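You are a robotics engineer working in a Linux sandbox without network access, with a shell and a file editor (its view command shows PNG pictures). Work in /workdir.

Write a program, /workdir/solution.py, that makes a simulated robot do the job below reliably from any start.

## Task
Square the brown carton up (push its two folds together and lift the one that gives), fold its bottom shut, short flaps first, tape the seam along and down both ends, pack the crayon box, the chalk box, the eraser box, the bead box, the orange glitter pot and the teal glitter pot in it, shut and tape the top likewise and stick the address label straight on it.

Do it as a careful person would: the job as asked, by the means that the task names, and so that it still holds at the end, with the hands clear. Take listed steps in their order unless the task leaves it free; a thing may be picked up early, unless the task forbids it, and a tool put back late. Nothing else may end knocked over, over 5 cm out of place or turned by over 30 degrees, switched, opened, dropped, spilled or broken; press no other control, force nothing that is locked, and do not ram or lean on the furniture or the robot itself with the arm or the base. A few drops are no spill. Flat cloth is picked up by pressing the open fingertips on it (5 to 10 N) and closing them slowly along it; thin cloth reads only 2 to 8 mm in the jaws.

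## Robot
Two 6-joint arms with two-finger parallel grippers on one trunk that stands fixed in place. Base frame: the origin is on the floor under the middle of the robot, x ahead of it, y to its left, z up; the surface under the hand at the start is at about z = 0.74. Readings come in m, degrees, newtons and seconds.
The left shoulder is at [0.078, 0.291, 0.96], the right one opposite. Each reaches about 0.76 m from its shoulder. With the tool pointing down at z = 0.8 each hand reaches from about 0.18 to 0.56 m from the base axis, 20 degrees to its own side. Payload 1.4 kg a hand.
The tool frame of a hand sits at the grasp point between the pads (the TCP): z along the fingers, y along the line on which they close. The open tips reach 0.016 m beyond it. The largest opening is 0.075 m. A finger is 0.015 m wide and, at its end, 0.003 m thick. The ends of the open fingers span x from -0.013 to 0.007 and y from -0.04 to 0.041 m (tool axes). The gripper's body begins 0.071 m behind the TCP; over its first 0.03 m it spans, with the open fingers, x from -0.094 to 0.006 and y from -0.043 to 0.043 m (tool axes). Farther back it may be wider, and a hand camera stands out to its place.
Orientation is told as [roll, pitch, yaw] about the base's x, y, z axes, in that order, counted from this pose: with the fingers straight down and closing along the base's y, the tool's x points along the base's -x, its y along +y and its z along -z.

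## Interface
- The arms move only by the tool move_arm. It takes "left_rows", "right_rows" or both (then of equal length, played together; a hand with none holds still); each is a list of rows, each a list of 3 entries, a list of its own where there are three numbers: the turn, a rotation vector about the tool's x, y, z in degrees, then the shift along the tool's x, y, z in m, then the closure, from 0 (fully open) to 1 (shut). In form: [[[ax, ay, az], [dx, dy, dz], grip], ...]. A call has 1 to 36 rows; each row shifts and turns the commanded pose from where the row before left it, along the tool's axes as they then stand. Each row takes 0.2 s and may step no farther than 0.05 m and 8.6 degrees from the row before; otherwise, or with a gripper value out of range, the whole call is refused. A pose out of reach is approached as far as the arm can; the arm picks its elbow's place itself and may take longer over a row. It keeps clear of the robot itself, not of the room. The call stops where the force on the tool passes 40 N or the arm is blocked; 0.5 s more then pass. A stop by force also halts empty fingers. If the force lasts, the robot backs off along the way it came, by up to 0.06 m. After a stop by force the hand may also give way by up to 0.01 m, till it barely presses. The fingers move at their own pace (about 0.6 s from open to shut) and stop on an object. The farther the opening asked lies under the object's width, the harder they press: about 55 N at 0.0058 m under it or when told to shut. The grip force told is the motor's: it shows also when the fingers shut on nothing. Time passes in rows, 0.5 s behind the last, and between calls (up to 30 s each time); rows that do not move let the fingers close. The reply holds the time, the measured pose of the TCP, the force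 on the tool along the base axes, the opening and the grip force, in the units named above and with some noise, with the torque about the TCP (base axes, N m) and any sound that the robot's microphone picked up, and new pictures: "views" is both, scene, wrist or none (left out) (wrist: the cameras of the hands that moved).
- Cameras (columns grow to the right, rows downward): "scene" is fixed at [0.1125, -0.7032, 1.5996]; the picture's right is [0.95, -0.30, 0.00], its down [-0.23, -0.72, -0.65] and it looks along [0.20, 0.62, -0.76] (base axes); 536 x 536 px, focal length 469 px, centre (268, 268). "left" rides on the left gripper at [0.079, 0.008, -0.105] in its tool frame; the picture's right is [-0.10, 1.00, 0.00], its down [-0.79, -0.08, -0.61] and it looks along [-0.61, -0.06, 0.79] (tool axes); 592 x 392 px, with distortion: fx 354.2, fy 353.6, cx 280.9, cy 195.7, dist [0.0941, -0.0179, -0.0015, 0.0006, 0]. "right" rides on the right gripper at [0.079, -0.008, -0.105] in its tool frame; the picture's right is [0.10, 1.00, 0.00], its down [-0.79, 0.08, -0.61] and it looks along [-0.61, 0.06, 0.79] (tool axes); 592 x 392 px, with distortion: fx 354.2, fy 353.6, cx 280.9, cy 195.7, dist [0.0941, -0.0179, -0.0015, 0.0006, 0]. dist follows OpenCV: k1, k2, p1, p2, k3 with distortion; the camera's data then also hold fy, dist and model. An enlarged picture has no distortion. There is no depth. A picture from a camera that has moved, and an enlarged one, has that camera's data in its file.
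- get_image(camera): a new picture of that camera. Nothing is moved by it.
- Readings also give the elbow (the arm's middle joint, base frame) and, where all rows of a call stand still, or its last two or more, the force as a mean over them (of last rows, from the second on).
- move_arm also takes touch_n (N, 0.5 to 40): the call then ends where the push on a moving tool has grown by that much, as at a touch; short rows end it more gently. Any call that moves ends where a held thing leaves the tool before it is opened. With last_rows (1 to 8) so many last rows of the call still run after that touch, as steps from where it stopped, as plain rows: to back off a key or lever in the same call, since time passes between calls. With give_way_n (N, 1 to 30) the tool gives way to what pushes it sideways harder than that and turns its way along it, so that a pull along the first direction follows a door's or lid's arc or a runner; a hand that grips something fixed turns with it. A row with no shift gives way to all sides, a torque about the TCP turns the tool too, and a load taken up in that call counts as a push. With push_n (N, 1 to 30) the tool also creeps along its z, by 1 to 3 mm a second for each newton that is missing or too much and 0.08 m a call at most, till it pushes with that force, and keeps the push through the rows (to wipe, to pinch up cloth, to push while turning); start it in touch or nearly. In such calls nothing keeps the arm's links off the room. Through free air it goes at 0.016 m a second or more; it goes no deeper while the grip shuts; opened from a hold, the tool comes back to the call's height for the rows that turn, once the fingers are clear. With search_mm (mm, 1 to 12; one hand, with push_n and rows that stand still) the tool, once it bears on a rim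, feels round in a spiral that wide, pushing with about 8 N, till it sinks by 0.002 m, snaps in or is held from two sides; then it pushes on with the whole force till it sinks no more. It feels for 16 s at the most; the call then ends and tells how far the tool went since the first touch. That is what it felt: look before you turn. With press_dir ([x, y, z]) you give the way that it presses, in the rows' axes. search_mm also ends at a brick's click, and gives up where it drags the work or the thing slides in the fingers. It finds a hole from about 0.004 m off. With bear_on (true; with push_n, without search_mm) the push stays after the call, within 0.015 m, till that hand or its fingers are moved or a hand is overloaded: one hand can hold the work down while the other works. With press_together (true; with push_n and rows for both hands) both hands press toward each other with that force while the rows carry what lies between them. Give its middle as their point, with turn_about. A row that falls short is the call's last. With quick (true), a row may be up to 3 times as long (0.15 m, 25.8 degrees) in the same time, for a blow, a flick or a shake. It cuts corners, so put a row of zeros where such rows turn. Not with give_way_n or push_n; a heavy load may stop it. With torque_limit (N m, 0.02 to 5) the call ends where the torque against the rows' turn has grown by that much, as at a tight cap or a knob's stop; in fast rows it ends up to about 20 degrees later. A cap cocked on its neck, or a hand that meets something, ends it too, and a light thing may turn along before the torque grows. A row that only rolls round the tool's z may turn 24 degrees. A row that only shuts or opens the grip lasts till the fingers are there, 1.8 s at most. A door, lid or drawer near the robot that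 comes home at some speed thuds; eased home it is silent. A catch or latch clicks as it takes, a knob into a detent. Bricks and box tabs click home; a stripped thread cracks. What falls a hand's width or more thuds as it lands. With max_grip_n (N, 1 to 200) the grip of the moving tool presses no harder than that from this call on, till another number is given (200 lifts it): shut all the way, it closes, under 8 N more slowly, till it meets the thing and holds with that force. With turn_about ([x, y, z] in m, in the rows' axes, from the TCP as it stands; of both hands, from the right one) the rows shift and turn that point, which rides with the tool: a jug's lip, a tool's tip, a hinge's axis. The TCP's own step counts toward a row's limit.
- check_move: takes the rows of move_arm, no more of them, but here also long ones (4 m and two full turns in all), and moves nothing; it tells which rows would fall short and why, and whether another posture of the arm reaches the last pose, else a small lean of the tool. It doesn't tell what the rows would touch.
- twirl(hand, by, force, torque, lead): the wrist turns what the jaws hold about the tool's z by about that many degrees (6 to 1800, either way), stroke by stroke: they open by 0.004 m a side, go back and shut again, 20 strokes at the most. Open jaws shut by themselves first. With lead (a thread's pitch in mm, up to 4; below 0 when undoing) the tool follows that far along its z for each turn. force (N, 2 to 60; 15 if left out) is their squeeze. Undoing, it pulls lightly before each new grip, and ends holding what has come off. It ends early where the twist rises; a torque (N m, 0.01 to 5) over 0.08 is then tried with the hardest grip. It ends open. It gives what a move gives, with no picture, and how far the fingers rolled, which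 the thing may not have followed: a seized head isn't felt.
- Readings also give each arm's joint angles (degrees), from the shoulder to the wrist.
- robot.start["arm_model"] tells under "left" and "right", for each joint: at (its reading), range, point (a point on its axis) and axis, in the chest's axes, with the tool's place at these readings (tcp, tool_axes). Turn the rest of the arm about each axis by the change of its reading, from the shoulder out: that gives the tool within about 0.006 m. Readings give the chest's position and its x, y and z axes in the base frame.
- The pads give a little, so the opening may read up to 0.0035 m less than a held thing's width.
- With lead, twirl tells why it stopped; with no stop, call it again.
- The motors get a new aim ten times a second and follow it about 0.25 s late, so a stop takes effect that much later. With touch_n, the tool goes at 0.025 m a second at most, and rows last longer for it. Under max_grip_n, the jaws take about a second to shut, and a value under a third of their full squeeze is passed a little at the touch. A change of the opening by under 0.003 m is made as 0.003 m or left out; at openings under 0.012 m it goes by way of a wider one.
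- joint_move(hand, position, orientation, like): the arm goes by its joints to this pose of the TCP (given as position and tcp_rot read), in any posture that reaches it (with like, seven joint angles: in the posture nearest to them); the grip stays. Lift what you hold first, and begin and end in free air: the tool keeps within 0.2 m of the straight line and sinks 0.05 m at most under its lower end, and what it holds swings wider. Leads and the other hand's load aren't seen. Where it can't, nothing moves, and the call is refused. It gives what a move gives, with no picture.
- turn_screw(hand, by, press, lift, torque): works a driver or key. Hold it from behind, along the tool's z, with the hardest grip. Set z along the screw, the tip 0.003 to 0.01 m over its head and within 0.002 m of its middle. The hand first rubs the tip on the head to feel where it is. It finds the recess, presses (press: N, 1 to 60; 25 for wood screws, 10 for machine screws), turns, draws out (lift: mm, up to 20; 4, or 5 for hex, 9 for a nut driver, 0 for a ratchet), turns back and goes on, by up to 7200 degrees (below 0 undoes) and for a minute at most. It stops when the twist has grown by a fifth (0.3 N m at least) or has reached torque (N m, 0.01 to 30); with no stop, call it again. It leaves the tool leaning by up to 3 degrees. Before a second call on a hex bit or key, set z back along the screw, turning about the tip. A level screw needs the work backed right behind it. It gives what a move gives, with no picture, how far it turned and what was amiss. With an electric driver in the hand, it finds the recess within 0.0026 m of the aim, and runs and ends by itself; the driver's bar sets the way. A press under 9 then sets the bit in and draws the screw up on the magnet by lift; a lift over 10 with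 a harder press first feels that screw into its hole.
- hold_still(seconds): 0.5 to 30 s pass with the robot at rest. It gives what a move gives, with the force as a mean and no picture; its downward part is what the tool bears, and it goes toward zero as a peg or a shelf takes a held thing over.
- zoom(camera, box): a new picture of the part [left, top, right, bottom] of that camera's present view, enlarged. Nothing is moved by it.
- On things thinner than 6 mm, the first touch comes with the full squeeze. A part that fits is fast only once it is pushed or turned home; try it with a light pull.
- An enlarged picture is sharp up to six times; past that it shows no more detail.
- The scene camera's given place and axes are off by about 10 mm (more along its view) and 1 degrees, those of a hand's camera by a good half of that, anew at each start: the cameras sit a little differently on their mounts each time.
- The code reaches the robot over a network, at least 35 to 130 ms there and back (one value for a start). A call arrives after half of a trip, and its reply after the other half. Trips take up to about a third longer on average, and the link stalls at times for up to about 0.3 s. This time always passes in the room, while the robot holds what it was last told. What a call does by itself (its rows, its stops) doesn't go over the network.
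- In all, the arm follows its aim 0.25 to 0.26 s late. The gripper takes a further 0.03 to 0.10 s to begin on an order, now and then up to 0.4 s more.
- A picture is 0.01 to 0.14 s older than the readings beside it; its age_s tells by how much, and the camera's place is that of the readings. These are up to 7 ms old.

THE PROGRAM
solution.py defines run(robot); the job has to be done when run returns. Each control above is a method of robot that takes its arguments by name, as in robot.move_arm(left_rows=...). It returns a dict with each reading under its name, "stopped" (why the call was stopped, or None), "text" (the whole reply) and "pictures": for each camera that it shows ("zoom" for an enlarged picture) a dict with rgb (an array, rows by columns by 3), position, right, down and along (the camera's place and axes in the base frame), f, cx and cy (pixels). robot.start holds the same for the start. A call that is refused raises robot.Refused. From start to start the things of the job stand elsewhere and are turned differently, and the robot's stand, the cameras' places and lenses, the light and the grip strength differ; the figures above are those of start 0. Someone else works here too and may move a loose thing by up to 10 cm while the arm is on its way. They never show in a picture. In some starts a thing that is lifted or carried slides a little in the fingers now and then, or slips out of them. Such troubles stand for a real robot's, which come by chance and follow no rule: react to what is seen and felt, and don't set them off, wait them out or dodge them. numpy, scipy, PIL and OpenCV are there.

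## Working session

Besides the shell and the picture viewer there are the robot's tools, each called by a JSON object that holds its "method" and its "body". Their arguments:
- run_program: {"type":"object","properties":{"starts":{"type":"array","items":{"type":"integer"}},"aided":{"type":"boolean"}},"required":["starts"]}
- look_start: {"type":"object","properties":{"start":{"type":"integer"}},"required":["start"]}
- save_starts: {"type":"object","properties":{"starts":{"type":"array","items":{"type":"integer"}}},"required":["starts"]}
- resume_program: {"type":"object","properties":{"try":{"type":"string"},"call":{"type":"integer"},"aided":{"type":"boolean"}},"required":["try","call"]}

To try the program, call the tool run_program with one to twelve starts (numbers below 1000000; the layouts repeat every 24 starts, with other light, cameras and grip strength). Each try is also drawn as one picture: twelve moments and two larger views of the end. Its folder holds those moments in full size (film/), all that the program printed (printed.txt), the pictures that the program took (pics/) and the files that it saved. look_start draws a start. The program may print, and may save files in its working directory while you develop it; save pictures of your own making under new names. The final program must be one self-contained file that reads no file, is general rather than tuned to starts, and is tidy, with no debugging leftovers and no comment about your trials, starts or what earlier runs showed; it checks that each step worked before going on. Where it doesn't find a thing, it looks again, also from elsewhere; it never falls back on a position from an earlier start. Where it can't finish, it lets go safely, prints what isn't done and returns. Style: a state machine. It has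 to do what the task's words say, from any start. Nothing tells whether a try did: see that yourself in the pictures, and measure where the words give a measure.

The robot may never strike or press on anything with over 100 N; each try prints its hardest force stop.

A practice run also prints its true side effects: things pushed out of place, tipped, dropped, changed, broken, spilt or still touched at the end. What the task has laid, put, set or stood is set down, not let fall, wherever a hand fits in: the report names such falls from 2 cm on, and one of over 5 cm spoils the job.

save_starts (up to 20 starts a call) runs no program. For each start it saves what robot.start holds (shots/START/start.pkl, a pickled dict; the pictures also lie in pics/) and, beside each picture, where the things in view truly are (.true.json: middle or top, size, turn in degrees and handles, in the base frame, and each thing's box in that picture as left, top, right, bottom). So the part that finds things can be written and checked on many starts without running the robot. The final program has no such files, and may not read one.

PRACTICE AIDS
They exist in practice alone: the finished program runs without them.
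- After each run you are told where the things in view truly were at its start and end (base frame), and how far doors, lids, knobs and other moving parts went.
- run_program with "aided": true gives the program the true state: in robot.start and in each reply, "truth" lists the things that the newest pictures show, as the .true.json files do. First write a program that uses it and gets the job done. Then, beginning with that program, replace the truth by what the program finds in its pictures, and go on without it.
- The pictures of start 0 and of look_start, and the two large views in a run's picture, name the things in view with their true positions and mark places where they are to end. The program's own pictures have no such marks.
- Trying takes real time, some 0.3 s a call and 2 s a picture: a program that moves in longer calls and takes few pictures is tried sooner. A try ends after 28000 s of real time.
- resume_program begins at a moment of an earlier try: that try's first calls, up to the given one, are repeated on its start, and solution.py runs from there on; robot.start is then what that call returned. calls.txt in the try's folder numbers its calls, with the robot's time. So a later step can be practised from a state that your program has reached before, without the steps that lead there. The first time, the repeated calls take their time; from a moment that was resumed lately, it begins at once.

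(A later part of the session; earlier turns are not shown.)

View /workdir/tmp/m.png

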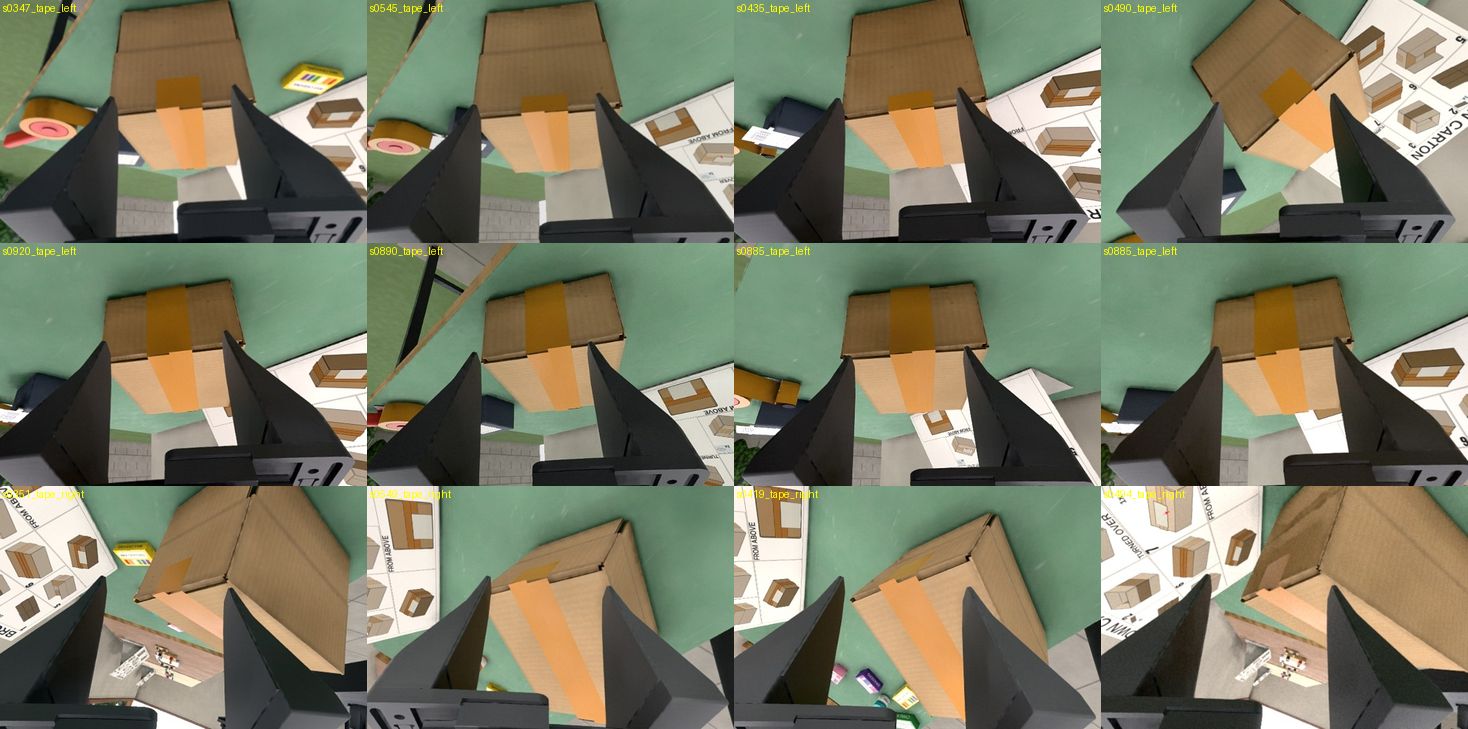

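```bash
cd /workdir && cat src/*.py > tmp/lib.py; sed -n 240,262p src/g7_see.py; cat dev/data.py | head -30; cat > dev/t210.py <<'EOF'
from data import *
import sys,re,os
for run in sorted(glob.glob('/workdir/runs/%s_start*'%sys.argv[1])):
    out=[]
    for f in sorted(glob.glob(run+'/d*_tape_*.pkl')):
        d=load(f); cam,C=d['cam'],d['carton']; end=-1 if 'left' in f else 1
        s=''
        for z in np.arange(.005,.085,.004):
            points = vec(*[(end * END, y, HINGE_HEIGHT[LEFT] - z) for y in np.linspace(-.012, .012, 5)])
            colours, seen = across_the_seam(cam, C, points)
            shades, seen = np.log(colours + 5), seen.all(0)
            red, green, blue = (shades[1] - shades[::2].mean(0)).T
            unlike = np.abs(green - red) / .05 + np.abs(blue - red) / .2 + red.clip(0) / .15
            s+='?' if seen.mean()<.3 else '#' if (unlike>1.5)[seen].mean()>.5 else '.'
        out.append('%s %s'%('near' if end<0 else 'far',s))
    print(os.path.basename(run),' | '.join(out))
EOF
grep -n "^def " dev/data.py
```

```text
        fine = np.minimum(spreads, vec(.002, .002, 1, 1.5, 3, 3, 3, 3) * (1 if settled else 4))
        x = x + search(lambda step: score(x + step, 6), fine, 12)
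        if settled:
            break
    rivals = [varied(x)] + [varied(x)._replace(upper=SHUT)] * (min(bend) > 20)
    return max((judged(views, rival, [panel_corners(rival)]) for rival in rivals), key=merit)


def across_the_seam(camera, carton, points):
    """Colours at points of the carton's seam (middle row) and on bare board to both sides, and which are seen."""
    return camera.colours(carton.pose @ (points + vec(-.052, 0, .052)[:, None, None] * Y))


def tape_on_lid(camera, carton):
    """The part of the seam that shows tape, which from above is less blue than the board."""
    points = vec(*[(x, y, HINGE_HEIGHT[LEFT] + SKIN) for x in np.linspace(-.095, .095, 20) for y in (-.006, .006)])
    colours, seen = across_the_seam(camera, carton, points)
    blue = colours[..., 2] / (colours[..., 0] + 1)
    beside = np.where(seen, blue, 9)[::2].min(0)
    seen = seen[1] & (beside < 9)
    return (blue[1] < beside - .05)[seen].mean() if seen.mean() > .3 else np.nan


from off import *
import zlib
def load(f):
    raw=open(f,'rb').read()
    try: d=pickle.loads(raw)
    except Exception: d=pickle.loads(zlib.decompress(raw))
    c=object.__new__(Camera); c.rgb=cv2.imdecode(np.frombuffer(d['rgb'],np.uint8),1).astype(np.float32)
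    c.pose=Pose(d['p'],d['R']); c.f=d['f']; c.c=d['c']; c.dist=d['dist']
    c.clear=np.ones(c.rgb.shape[:2],np.uint8)
    for h,(q,e,w) in d.get('q',{}).items():
        a=BODY.arms[h]; a.errors=e; m,r=a.balls(q[None],w); c.hide(m[0],r)
    return c,d
BODY=fake_body()
def save(name,ims,cols,scale=1.0):
    h=max(i.shape[0] for i in ims); w=max(i.shape[1] for i in ims); rows=(len(ims)+cols-1)//cols
    M=np.zeros((rows*h,cols*w,3),np.uint8)
    for k,i in enumerate(ims): M[k//cols*h:k//cols*h+i.shape[0],k%cols*w:k%cols*w+i.shape[1]]=np.clip(i,0,255)
    if scale!=1: M=cv2.resize(M,None,fx=scale,fy=scale,interpolation=cv2.INTER_AREA)
    cv2.imwrite('/workdir/tmp/'+name,M[...,::-1])
def aimed(c,p,r,n=160):
    R=axes(p-c.pose.p,x=c.pose.R[:,0]); u=(np.arange(n)-n/2+.5)/(n/2)*r/norm(p-c.pose.p)
    rays=np.stack([*np.meshgrid(u,u),np.ones((n,n))],-1); px=c.project(c.pose.p+rays@R.T)
    return c.sample(px),c.shows(px).mean()
def scene_set(n,run='090'):
    """calibrated scene pictures of a dumped start, and its truth"""
    f='/workdir/tmp/set%d.pkl'%n
    L={g.split('/')[-1][6:-4]:load(g) for g in sorted(glob.glob('/workdir/runs/%s_start%d/d*.pkl'%(run,n)))}
    T=truth(n); T.update(L['full'][1]['truth']); flat=flat_truth(T)
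    cams={k:c for k,(c,d) in L.items()}; c=cams['z45_5']; e=aligned_on_flat(c,flat) or aligned_on_flat(c,flat,70)
    err=lambda x: BASE.turned(from_rotvec(x[3:6]),c.pose.p).shifted(.01*x[:3])
3:def load(f):
14:def save(name,ims,cols,scale=1.0):
20:def aimed(c,p,r,n=160):
24:def scene_set(n,run='090'):
34:def true_place(T,name):
39:def err(P,Q,period):
42:def draw(im,c,parts,col=(255,0,0)):
44:def mosaic(cams):
50:def only_table(c,H):
```

```bash
cd /workdir/dev && sed -i "s/d=load(f); cam,C=d\['cam'\],d\['carton'\]/cam,d=load(f); C=off._unpack(d['carton'])/; 1s/.*/from data import *; import off/" t210.py && python3 t210.py 148; python3 t210.py 147; cd ..; for n in 222 229; do echo "-- $n"; grep -E "heard" runs/148_start$n/log.txt | cut -c1-90 | head -24; done
```

```text
148_start216 near ##########.......... | far ######.............. | near ##########...####### | far ###########..#######
148_start219 near ??########.......... | far ##########.......... | near ?#########...####### | far ####################
148_start221 near ####................ | far #########...........
148_start222 near ####................ | far ########............ | near ?################### | far ###########.......##
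148_start224 near #########........... | far .################... | near #################### | far ##########..########
148_start225 near #########........... | far ########............ | near ##########...####### | far ####################
148_start226 near ##############...... | far #########........... | near #################### | far ####################
148_start228 
148_start229 near ##############...... | far ########............ | near #################### | far ####################
148_start232 near ###############..... | far #########........... | near #########...######## | far ################????
148_start235 near ##########.......... | far ########............ | near #########...######## | far ####################
148_start237 near ??#############..... | far #########........... | near ?#########..######## | far ####################
147_start118 
147_start135 
147_start73 near ##########.......... | far ########............ | near ............######## | far #################### | near ............######## | far #################### | near #########...######## | far ####################
147_start76 near ??############...... | far ###########......... | near ???################# | far ####################
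147_start79 near ##########.......... | far ############........ | near ##########.......... | far ############........ | near ##########.......... | far ############........ | near ##########.......... | far ############........
147_start83 near #############....... | far #################... | near #################### | far ####################
147_start87 near .................... | far #############....... | near .................... | far #############....... | near .................... | far #############....... | near .................... | far ##############......
147_start89 near ##########.......... | far ########............ | near #################### | far ##########..########
147_start90 near #########........... | far ###############..... | near #################### | far ####################
147_start92 near #########........... | far #########...........
147_start95 near ##############...... | far #########...........
147_start98 near .................... | far ########............ | near ##############...... | far ############........ | near #################### | far ####################
-- 222
  #386 t705 move_arm !!  heard: rip
  #390 t708 move_arm !!  heard: rip
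  #394 t712 move_arm !!  heard: rip
  #396 t716 move_arm !!  heard: rip
  #399 t721 move_arm !!  heard: rip
  #400 t722 move_arm !!  heard: rip
  #408 t744 move_arm !!  heard: rip
  #409 t746 move_arm !!  heard: rip
  #410 t748 move_arm !!  heard: rip
  #411 t749 move_arm !!  heard: rip
  #413 t752 move_arm !!  heard: rip
  #416 t756 move_arm !!  heard: snap
  #866 t1621 move_arm !!  heard: rip
  #869 t1624 move_arm !!  heard: rip
  #878 t1634 move_arm !!  heard: rip
  #880 t1637 move_arm !!  heard: rip
  #881 t1638 move_arm !!  heard: rip
  #882 t1640 move_arm !!  heard: rip
  #884 t1642 move_arm !!  heard: rip
  #891 t1655 move_arm !!  heard: rip
  #892 t1657 move_arm !!  heard: rip
  #893 t1659 move_arm !!  heard: rip
  #894 t1661 move_arm !!  heard: rip
  #898 t1665 move_arm !!  heard: rip
-- 229
  #393 t666 move_arm !!  heard: rip
  #395 t668 move_arm !!  heard: rip
  #403 t676 move_arm !!  heard: rip
  #404 t677 move_arm !!  heard: rip
  #406 t680 move_arm !!  heard: rip
  #407 t682 move_arm !!  heard: rip
  #415 t701 move_arm !!  heard: rip
  #416 t703 move_arm !!  heard: rip
  #417 t704 move_arm !!  heard: rip
  #418 t706 move_arm !!  heard: rip
  #420 t708 move_arm !!  heard: rip
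  #421 t710 move_arm !!  heard: rip
  #423 t712 move_arm !!  heard: rip, snap
  #835 t1474 move_arm !!  heard: rip
  #838 t1477 move_arm !!  heard: rip
  #843 t1482 move_arm !!  heard: rip
  #845 t1485 move_arm !!  heard: rip
  #846 t1486 move_arm !!  heard: rip
  #847 t1487 move_arm !!  heard: rip
  #856 t1507 move_arm !!  heard: rip
  #857 t1509 move_arm !!  heard: rip
  #858 t1511 move_arm !!  heard: rip
  #859 t1512 move_arm !!  heard: rip
  #863 t1516 move_arm !!  heard: rip
```

```bash
cd /workdir; for n in 216 224 225 226 232 237; do echo "-- $n"; grep -E "trim|snap" runs/148_start$n/log.txt | awk '/\(99,12,50/{c++} c==1' | sed -n 1,9p | cut -c1-70 | awk '{printf "%s ", ($3=="move_arm") ? "SNAP" : $2 "->" $3} END{print ""}'; done
```

```text
-- 216
(99,12,50,0,-6)->(95,-1,8) (101,6,52,0,-3)->(106,-5,6) (112,2,52,-1,-3)->(117,3,-15) (117,-15,52,-9,0)->(112,7,-18) (117,-30,52,-9,0)->(112,1,-25) (117,-42,52,-9,0)->(111,-2,-39) SNAP (117,-42,38,-7,0)->(111,-5,-41) (117,-42,25,-7,0)->(118,-8,-39) 
-- 224
(99,12,50,0,-6)->(97,0,10) (104,8,52,0,-3)->(112,-3,5) (114,-2,52,-2,-2)->(117,5,-17) (117,-17,52,-9,0)->(112,2,-16) (117,-30,52,-9,0)->(112,-1,-23) (117,-42,52,-9,0)->(112,-2,-39) SNAP (117,-42,38,-7,0)->(112,-4,-41) (117,-42,25,-7,0)->(118,-5,-39) 
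-- 225
(99,12,50,0,-6)->(99,1,10) (106,7,52,0,-3)->(116,5,-13) (116,-15,52,-9,0)->(109,2,-17) (116,-30,52,-9,0)->(108,-3,-27) (116,-42,52,-9,0)->(108,-3,-39) SNAP (116,-42,38,-7,0)->(108,-4,-40) (116,-42,25,-7,0)->(114,-8,-40) (-121,-42,-15,3,0)->(-122,-1,-45) 
-- 226
(99,12,50,0,-6)->(100,0,8) (107,5,52,0,-3)->(116,7,-23) (116,-23,52,-9,0)->(111,-6,-22) (116,-30,52,-9,0)->(111,-7,-22) (116,-42,52,-9,0)->(111,-1,-42) SNAP (116,-42,38,-7,0)->(111,-2,-44) (116,-42,25,-7,0)->(117,-6,-44) (-121,-42,-15,3,0)->(-118,2,-44) 
-- 232
(99,12,50,0,-6)->(94,2,8) (101,6,52,0,-3)->(100,0,8) (107,6,52,0,-3)->(104,-1,8) (111,6,52,0,-3)->(120,1,-8) (120,-15,52,-3,0)->(118,1,-19) (118,-19,52,-9,0)->(116,-3,-18) (118,-30,52,-9,0)->(115,-3,-24) (118,-42,52,-9,0)->(113,1,-44) SNAP 
-- 237
(99,12,50,0,-6)->(100,1,10) (106,8,52,0,-3)->(114,7,-16) (114,-16,52,-9,0)->(108,-2,-18) (114,-30,52,-9,0)->(108,-6,-24) (114,-42,52,-9,0)->(107,-4,-41) SNAP (114,-42,38,-7,0)->(107,-3,-43) (114,-42,25,-7,0)->(111,-5,-42) (-121,-42,-15,3,0)->(-117,-1,-46) 
```

```bash
cd /workdir && python3 - <<'EOF'
import cv2,glob
a=cv2.imread('runs/148_start222/s1026_gun0.jpg'); print(a.shape)
b=cv2.resize(a[140:420,660:960],None,fx=2.4,fy=2.4,interpolation=cv2.INTER_CUBIC)
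c=cv2.imread('runs/149_start228/s0101_lifted.jpg'); c=cv2.resize(c,(672,672))
import numpy as np
cv2.imwrite('tmp/m.png',np.hstack([b,c]))
EOF
```

```text
(1072, 1072, 3)
```

View /workdir/tmp/m.png

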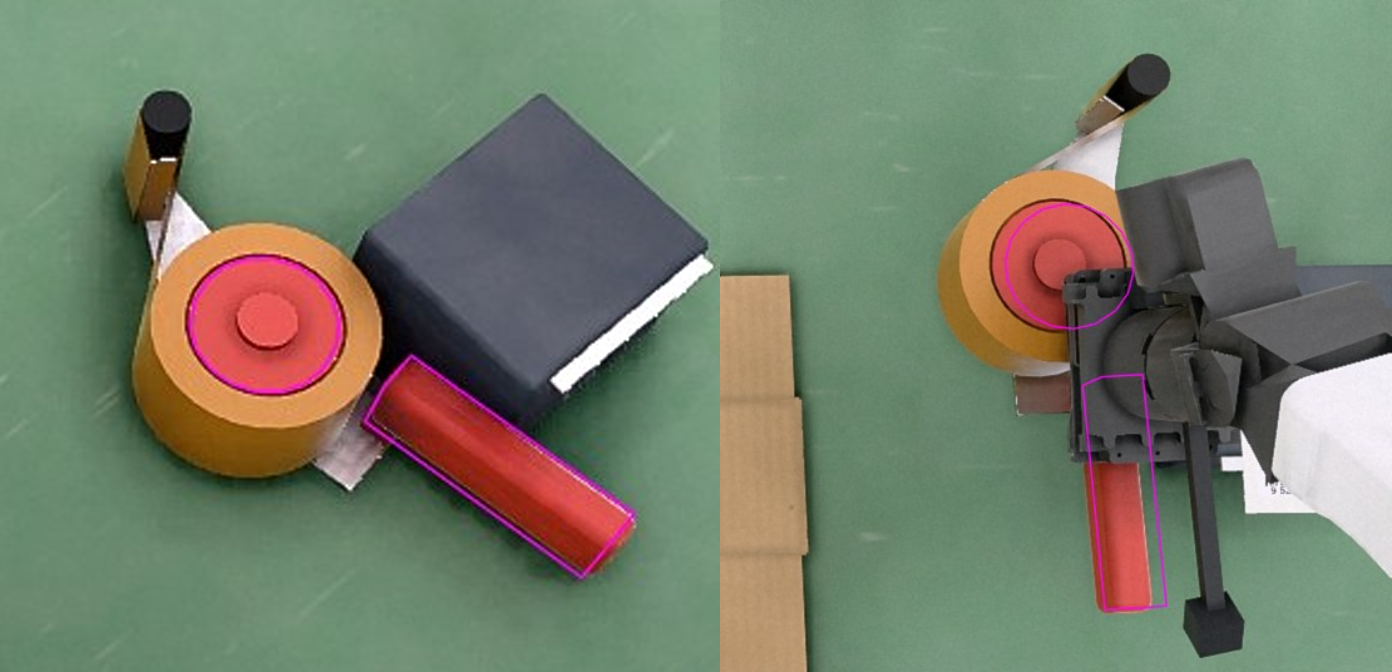

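```bash
cd /workdir && cat > tmp/t4.py <<'EOF'
import re,glob,sys
for run in sorted(glob.glob('runs/%s_start*'%sys.argv[1])):
    L=open(run+'/log.txt').read().split('\n'); heard={}
    for l in L:
        m=re.match(r'  #(\d+) t\d+ move_arm !!.*heard: (.*)',l)
        if m: heard[int(m[1])]=m[2]
    s=''
    for l in L:
        m=re.match(r'  #(\d+) \(([-\d,]+)\) \(([-\d,]+)\) trim',l)
        if not m: continue
        c=list(map(int,m[2].split(','))); r=list(map(int,m[3].split(','))); h=heard.get(int(m[1]),'')
        if c[1:]==[-42,-15,3,0]: s+='\n   far'; near=False
        if r[2]<-3:
            if r[0]>0 and not near: s+=' | near'; near=True
            s+=' %d%s%s'%(r[2],'R'*('rip' in h),'S'*('snap' in h))
    print(run[5:],s)
EOF
python3 tmp/t4.py 148
```

```text
148_start216 
   far -43 -40R -35 -19R -15 -17 | near -15 -18R -25R -39 -41S -39
   far -47R -44 -36 -24R -17 -6 | near -12 -12R -27R -41 -40S -40
148_start219 
   far -45 -46R -39 -25 -13R -13 | near -13 -10R -23R
   far -52R -48 -32R -23R -15 -5 | near -7 -21R -28R -40 -39S -39
148_start221 
   far -43 -42R -37 -26 -18R -12 | near -4 -16 -10R
148_start222 
   far -46R -46 -32 -25 -16R -16 | near -9 -15R -29 -42 -43S -42
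   far -45R -44 -41 -25R -17 -7 | near -11 -20R -28R -39 -42RS -42
148_start224 
   far -50R -43 -29R -25 -13R -15 | near -17 -16R -23R -39 -41S -39
   far -32R -36 -37 -29 -18R -9 | near -12 -21R -30R -39 -38S -41
148_start225 
   far -28 -33R -32 -22R -12 -13 -10 -4 | near -13 -17R -27R -39 -40S -40
   far -45R -45 -35 -26R -18 -13 -5 | near -20 -18R -25R -38 -38S -40
148_start226 
   far -35 -39R -32 -23R -15 -12 -10 -5 | near -23 -22R -22R -42R -44S -44
   far -44R -44 -36 -24R -17 -8 | near -13 -13R -24R -40 -44RS -43
148_start228 
148_start229 
   far -46 -45R -29 -22R -11 -12 | near -9 -18R -28R -40 -44RS -43
   far -46R -45 -34 -24R -18 -5 | near -9 -23 -21R -27R -39 -42RS -44
148_start232 
   far -28 -32R -33 -27 -16 -10 -8 -9 -4 | near -8 -19 -18R -24R -44R -45S -43
   far -49R -43R -35 -24R -16 -12 -9 | near -12 -20R -28R -40 -41S -40
148_start235 
   far -37R -38 -32 -19R -12 -12 -6 -6R -6 | near -28 -27R -26 -36 -40S
   far -47 -47R -36 -23R -17 -13 -8 | near -10 -21R -30R -40 -39S -40
148_start237 
   far -37 -36R -31 -21R -13 -10 -8 | near -16 -18R -24R -41R -43S -42
   far -46R -46 -33R -24R -16 -11 | near -12 -18R -27R -40 -40S -40
```

```bash
cd /workdir && python3 - <<'EOF'
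exec(open('dev/ed.py').read())
sub('g3_tape','''        if abs(self.roller[0]) < END - .005 and self.roller[2] < -.005:''','''        if .005 - END < self.roller[0] < END - .02 and self.roller[2] < -.005:''')
sub('g3_tape','''        for z in (-.015, -.03, -LEG):
            self.roll(wall, min(z, self.roller[2]), 52, -9)
        for lean in (38, 25):''','''        self.roll(wall, min(-.015, self.roller[2]), 52, -9)
        if self.roller[2] > -LEG / 2:
            self.body.heard = ""
        for push in (9, 12, 15):
            for z in (-.03, -LEG):
                self.roll(wall, z, 52, -push)
            if "rip" in self.body.heard:
                break
        for lean in (38, 25):''')
sub('g3_tape','''        """Along the seam, over the near edge and down the wall; then tip the blade into the tape."""''','''        """Along the seam, over the near edge and down the wall, ever harder until tape is heard to unwind there.

        Then tip the blade into the tape."""''')
sub('g3_tape','''        ways = stack([self.pose(*key) for key in ((-.02, .012, 20), (.04, .012, 35), (.09, .012, 48), (.12, .01, 52), (.12, -LEG, 52))])''','''        ways = stack([self.pose(*key) for key in ((-.02, .012, 20), (.04, .012, 35), (.09, .012, 48), (.12, .01, 52), (.12, -LEG, 52),
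                                                  (.16, .05, 25))])''')
sub('g7_see','for z in (.012, .017, .022)])','for z in (.023, .027, .031)])')
EOF
cat src/g2_flaps.py | sed -n 60,242p
```

```text
def near_keys(start):
    return ([(start, FLAP + .02, BALL, 30)] + [(a, FLAP, BALL, 30) for a in np.linspace(start, max(45, start + 6), 4)]
            + [(max(62, start + 12), .05, TOE, 30), (74, .052, TOE, 27), (83, .052, TOE, 24)])


def best_stance(body, carton, side, keys, obstacles, liking=lambda stance: 0):
    ways = [[claw(carton, side, stance, *key) for key in keys] for stance in STANCES]
    rooms = body.ease("right", stack([pose for way in ways for pose in way]), obstacles, width=0).reshape(len(ways), -1)
    best = np.argmin(crowding(rooms) + [liking(o) + .5 * o[1] + .3 * abs(o[2]) for o in STANCES])
    log("  stance", "NF"[side], STANCES[best], ints(rooms[best]))
    return STANCES[best], ways[best]


def press_flap(body, carton, side, keys, way):
    """Lead the claw from above a short flap down onto it, mostly downward so that the table holds the carton."""
    def force(angle, radius, part, _):
        lean = np.interp(angle, (60, 92), (13, 5)) if part is TOE else np.clip(90 - angle, 0, 15)
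        size = (.003 * angle + .06) / radius if part is TOE else min(3 / sin(max(angle, 0) + lean), 7)
        return size * (sin(lean) * carton.hinge(side).R[:, 0] - cos(lean) * Z)

    body.right.presses_at = (BALL + 2 * TOE) / 3 if side == NEAR else ARCH
    body.approach("right", way[0], 1, 0)
    body.move(right=way[1], speed=.06)
    body.bear("right", [(pose, force(*key)) for pose, key in zip(way[2:], keys[2:])], vec(.15, .15, 1))


def lean_far_flap(body, carton, shapes=()):
    """Pinch the far flap and lean it in.

    With shapes, the left hand pinches the left flap, and both hands first lead the tube through these."""
    count, cartons = len(shapes), [carton, carton, *shapes]
    keys = pinch_keys(carton.upper[FAR], *[0] * count, 25, 55) + [Key(28, 28, .045, .045, True), clear_of(28)]
    _, right = best_hold(body, "right", FAR, keys, cartons, holds(-4, 4))
    body.approach("right", right[0], closure(.045), 0)
    body.move(right=[right[1], 1, 1, 1, 1], speed=.08)
    if shapes:
        partners = body.right.angles(stack([right[1], *right[1:]]))
        keys = pinch_keys(carton.upper[LEFT], *[0] * (count + 3), radius=.057) + [clear_of(0)]
        _, left = best_hold(body, "left", LEFT, keys, cartons, holds(-9, -5), partners)
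        body.approach("left", left[0], closure(.045), 0)
        body.move(left=[left[1], 1, 1, 1, 1], speed=.08); dbg("both")
        body.move(left[2:2 + count], right[2:2 + count], speed=.06, spin=20); dbg("squared")
    body.move(right=[(right[-4], -1.5 * Z), right[-3], (right[-2], FREE)] + [closure(.045)] * 3 + [right[-1]], speed=.08, spin=30)
    if shapes:
        body.move(left=[closure(.045)] * 3 + [left[-1]], speed=.08)


def truing_shapes(carton, goal):
    """The tube on its way to the goal: sheared beyond square, the more the more it has sprung back, and then square."""
    beyond = np.clip(90 + 2.2 * (90 - carton.corner), 60, 126)
    opening = [goal._replace(pose=carton.pose.toward(goal.pose, part), corner=carton.corner + part * (90 - carton.corner))
               for part in (1 / 3, 2 / 3)]
    return opening + [goal._replace(pose=goal.pose.turned(rot(Z, .7 * (90 - corner)), goal.pose.p), corner=corner)
                      for corner in (90, (90 + beyond) / 2, beyond, (90 + beyond) / 2, 90)]


def crease_far_flap(body, carton):
    """Bend the far flap so far in that it stays between the long ones and keeps the tube square."""
    keys = far_keys(carton.upper[FAR], (90, .05), (108, .05))
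    stance, way = best_stance(body, carton, FAR, keys, carton.flaps_up(FAR))
    press_flap(body, carton, FAR, keys, way)
    body.move(right=[(claw(carton, FAR, stance, 75, .05, HEEL, 40), FREE), way[2], way[0]], speed=.1)


def spanning(carton, start):
    """Poses and forces of open jaws that press the right flap down from this angle and end on both long flaps."""
    keys = (start - 10, .06, 0), (start + 8, .06, 2), (start / 2 + 45, .058, 4), (78, .054, 4), (90, .05, 4)
    return [(astride(carton, RIGHT, SPAN, Key(angle, 0, .07, radius)), force * carton.flap_frame(RIGHT, 1, angle).R[:, 0])
            for angle, radius, force in keys]


def hold_shut(body, eyes, carton):
    """Press the right flap down and hold both long flaps with the left hand's open jaws."""
    for _ in range(3):
        body.approach("left", spanning(carton, 30)[0][0].shifted(.025 * Z), closure(.07), 0)
        carton = eyes.glance(carton, "left", bend=(0, 0, 10, 0))
        if carton.upper[RIGHT] < 15:
            break
        way = spanning(carton, np.clip(carton.upper[RIGHT], 20, 45))
        body.move(left=[*way, -14 * Z], speed=.06); dbg("both")
        if norm(body.left.lag) < .02 and body.left.lag[2] < .012:
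            body.things["carton"] = carton._replace(upper=SHUT)
            return body.things["carton"]
        body.move(left=[(pose, FREE) for pose, _ in way[::-2]] + [way[0][0].shifted(.025 * Z)], speed=.1)
    raise Trouble("the last flap does not go down")


class Folding:
    """The plan for shutting the upper flaps, and its steps."""

    def __init__(self, body, eyes, carton):
        self.body, self.eyes, self.carton = body, eyes, carton
        shorts_down, one_down = self.shut(NEAR, FAR), self.shut(NEAR, FAR, LEFT)
        longs = [carton.flap(LEFT), carton.flap(RIGHT)]
        self.foot_keys = far_keys(min(carton.upper[FAR], 56), (90, .046), (96, .045), (97, .052))
        stance, self.foot = best_stance(body, carton, FAR, self.foot_keys, longs, lambda o: 4000 * o[0] - 2 * o[2])
        self.lift = [claw(carton, FAR, stance, *key, 40)
                     for key in ((80, .05, HEEL), (45, FLAP, ARCH), (25, FLAP + .035, ARCH))]
        self.toe_keys = near_keys(min(carton.upper[NEAR], 50))
        _, self.toe = best_stance(body, carton, NEAR, self.toe_keys, longs, lambda o: 4000 * o[0])
        q = body.right.angles(stack([self.toe[-1], self.foot[-1], self.lift[-1]]))

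        start = min(carton.upper[LEFT], 52)
        pinned, away = (75, Key(75, 75, .02, .05, True, -.035)) if carton.lower == OPEN else (69, clear_of(69, .02))
        keys = pinch_keys(start, *np.maximum((15, 33, 52, pinned), start)) + [away]
        hold, self.turn = best_hold(body, "left", LEFT, keys, [shorts_down], holds(-9, -7), q[[0, 1, 1, 1, 2]])
        self.fork = [astride(carton, LEFT, (along,) + hold[1:], Key(0, 0, .035, radius, True))
                     for along, radius in ((-.078, .05), (-.07, .012), (-.068, -.006))]

        start = min(carton.upper[RIGHT], 45)
        keys = pinch_keys(start, *np.maximum((20, 45, 68), start)) + [Key(38, 38, .03, .045, True), clear_of(38)]
        _, self.lean = best_hold(body, "left", RIGHT, keys, [one_down], [(.08, skew, 1) for skew in (-64, -60, -56)])
        span, body.right.presses_at = [pose for pose, _ in spanning(carton, 30)], TIP
        partners = body.left.angles(stack([*self.turn[5:], *self.lean[::2], span[0].shifted(.025 * Z), span[0], span[-1]]))
        pin = [carton.on_flap(LEFT, angle, radius, .06) for angle, radius in ((pinned, .048), (90, .044))]
        R = body.attitude("right", [pin[0] + .03 * Z, *pin], [carton.flap(RIGHT, 1, angle) for angle in (0, 20, 45)],
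                          [[carton.flap(LEFT, 1, angle)] for angle in (pinned - 9, pinned - 5, 90)], partners, 600, -13 * Z)
        self.pin, self.pinned = [tip_at(point, R) for point in pin], pinned

    def shut(self, *sides):
        return self.carton.folded(sides, 90)

    def follow(self, guess, **doubt):
        """See where the carton has slid to, and take the plan along."""
        pose = self.eyes.glance(guess, "left", **doubt).pose
        shift, self.carton = pose @ self.carton.pose.inverse(), self.carton._replace(pose=pose)
        for poses in (self.foot, self.lift, self.turn, self.fork, self.lean, self.pin):
            poses[:] = [shift @ pose for pose in poses]

    def short_flaps(self):
        """The right claw folds the near flap, a left finger takes it over, and the claw then stands on both."""
        body = self.body
        press_flap(body, self.carton, NEAR, self.toe_keys, self.toe); dbg("near")
        body.things["carton"] = self.shut(NEAR)
        body.approach("left", self.turn[0], closure(.035), 0)
        self.follow(self.shut(NEAR), bend=(10, 0, 0, 4))
        body.move([self.fork[0], (self.fork[1], -1 * Z), (self.fork[2], -5 * Z)], speed=.06); dbg("fork")
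        body.move(right=[(self.toe[-2].shifted(.012 * Z), FREE), self.toe[3]], speed=.1); dbg("off")
        press_flap(body, self.carton, FAR, self.foot_keys[:-1], self.foot[:-1]); dbg("toe")
        body.right.presses_at = (TOE + HEEL) / 2
        body.move((self.turn[1], FREE), (self.foot[-1], -5 * Z), speed=.08); dbg("foot")
        if body.right.lag[2] > .014:
            raise Trouble("the short flaps do not go down")
        self.follow(self.shut(NEAR, FAR), bend=(0, 0, 0, 4))

    def left_flap(self):
        """The left hand turns the left flap over the short ones, and a right fingertip pins it."""
        body, footed = self.body, self.body.right.force.any()
        if not footed:
            body.approach("left", self.turn[0], closure(.035), 0)
        body.move(left=[self.turn[1], 1, 1, 1, 1, self.turn[2], (self.turn[3], -4 * Z)], speed=.05, spin=25)
        if not body.left.pinching:
            raise Trouble("the left flap is not between the jaws")
        if footed:
            body.move(right=[(pose, FREE) for pose in self.lift], speed=.08, spin=25)
        body.bear("left", [(pose, -6 * Z) for pose in self.turn[4:6]], vec(.5, .5, 1)); dbg("68")
        if norm(body.left.lag) > .018 or not body.left.pinching:
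            raise Trouble("the left flap does not turn")
        self.follow(self.shut(NEAR, FAR).folded([LEFT], self.pinned), bend=(0, 0, 0, 4))
        body.right.presses_at = TIP
        body.approach("right", self.pin[0].shifted(.03 * Z), 1, 0); arms("above")
        body.move(right=(self.pin[0], -6 * Z), speed=.06); dbg("on")
        body.move(left=[(closure(.02), FREE)] * 2 + [self.turn[6], drawn_back(self.turn[6], .02)], speed=.08); dbg("out")
        body.move(right=(self.pin[1], -6 * Z), speed=.04); arms("flat")
        body.move(right=-13 * Z); dbg("pinned")
        body.things["carton"] = self.shut(NEAR, FAR, LEFT)
        if abs(body.right.lag[2]) > .012:
            raise Trouble("the left flap does not go down")

    def right_flap(self):
        """The left hand leans the right flap in, presses it down and holds both long flaps with its open jaws."""
        body, lean = self.body, self.lean
        body.approach("left", lean[0].shifted(.015 * Z), closure(.045), 0)
        self.follow(self.shut(NEAR, FAR, LEFT), bend=(0, 0, 5, 0))
        if norm(body.right.tip - self.pin[1] @ TIP) > .028:
            raise Trouble("the left flap has slipped from under the finger")
        body.move(left=[*lean[:2], 1, 1, 1, 1, *lean[2:6], *[closure(.045)] * 3, lean[6]], speed=.08, spin=30); dbg("leaned")
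        body.things["carton"] = self.shut(NEAR, FAR, LEFT).folded([RIGHT], 32)
        carton = hold_shut(body, self.eyes, body.things["carton"])
        body.move(right=[FREE, body.right.aimed.shifted(.04 * Z)], speed=.1)
        return carton
```

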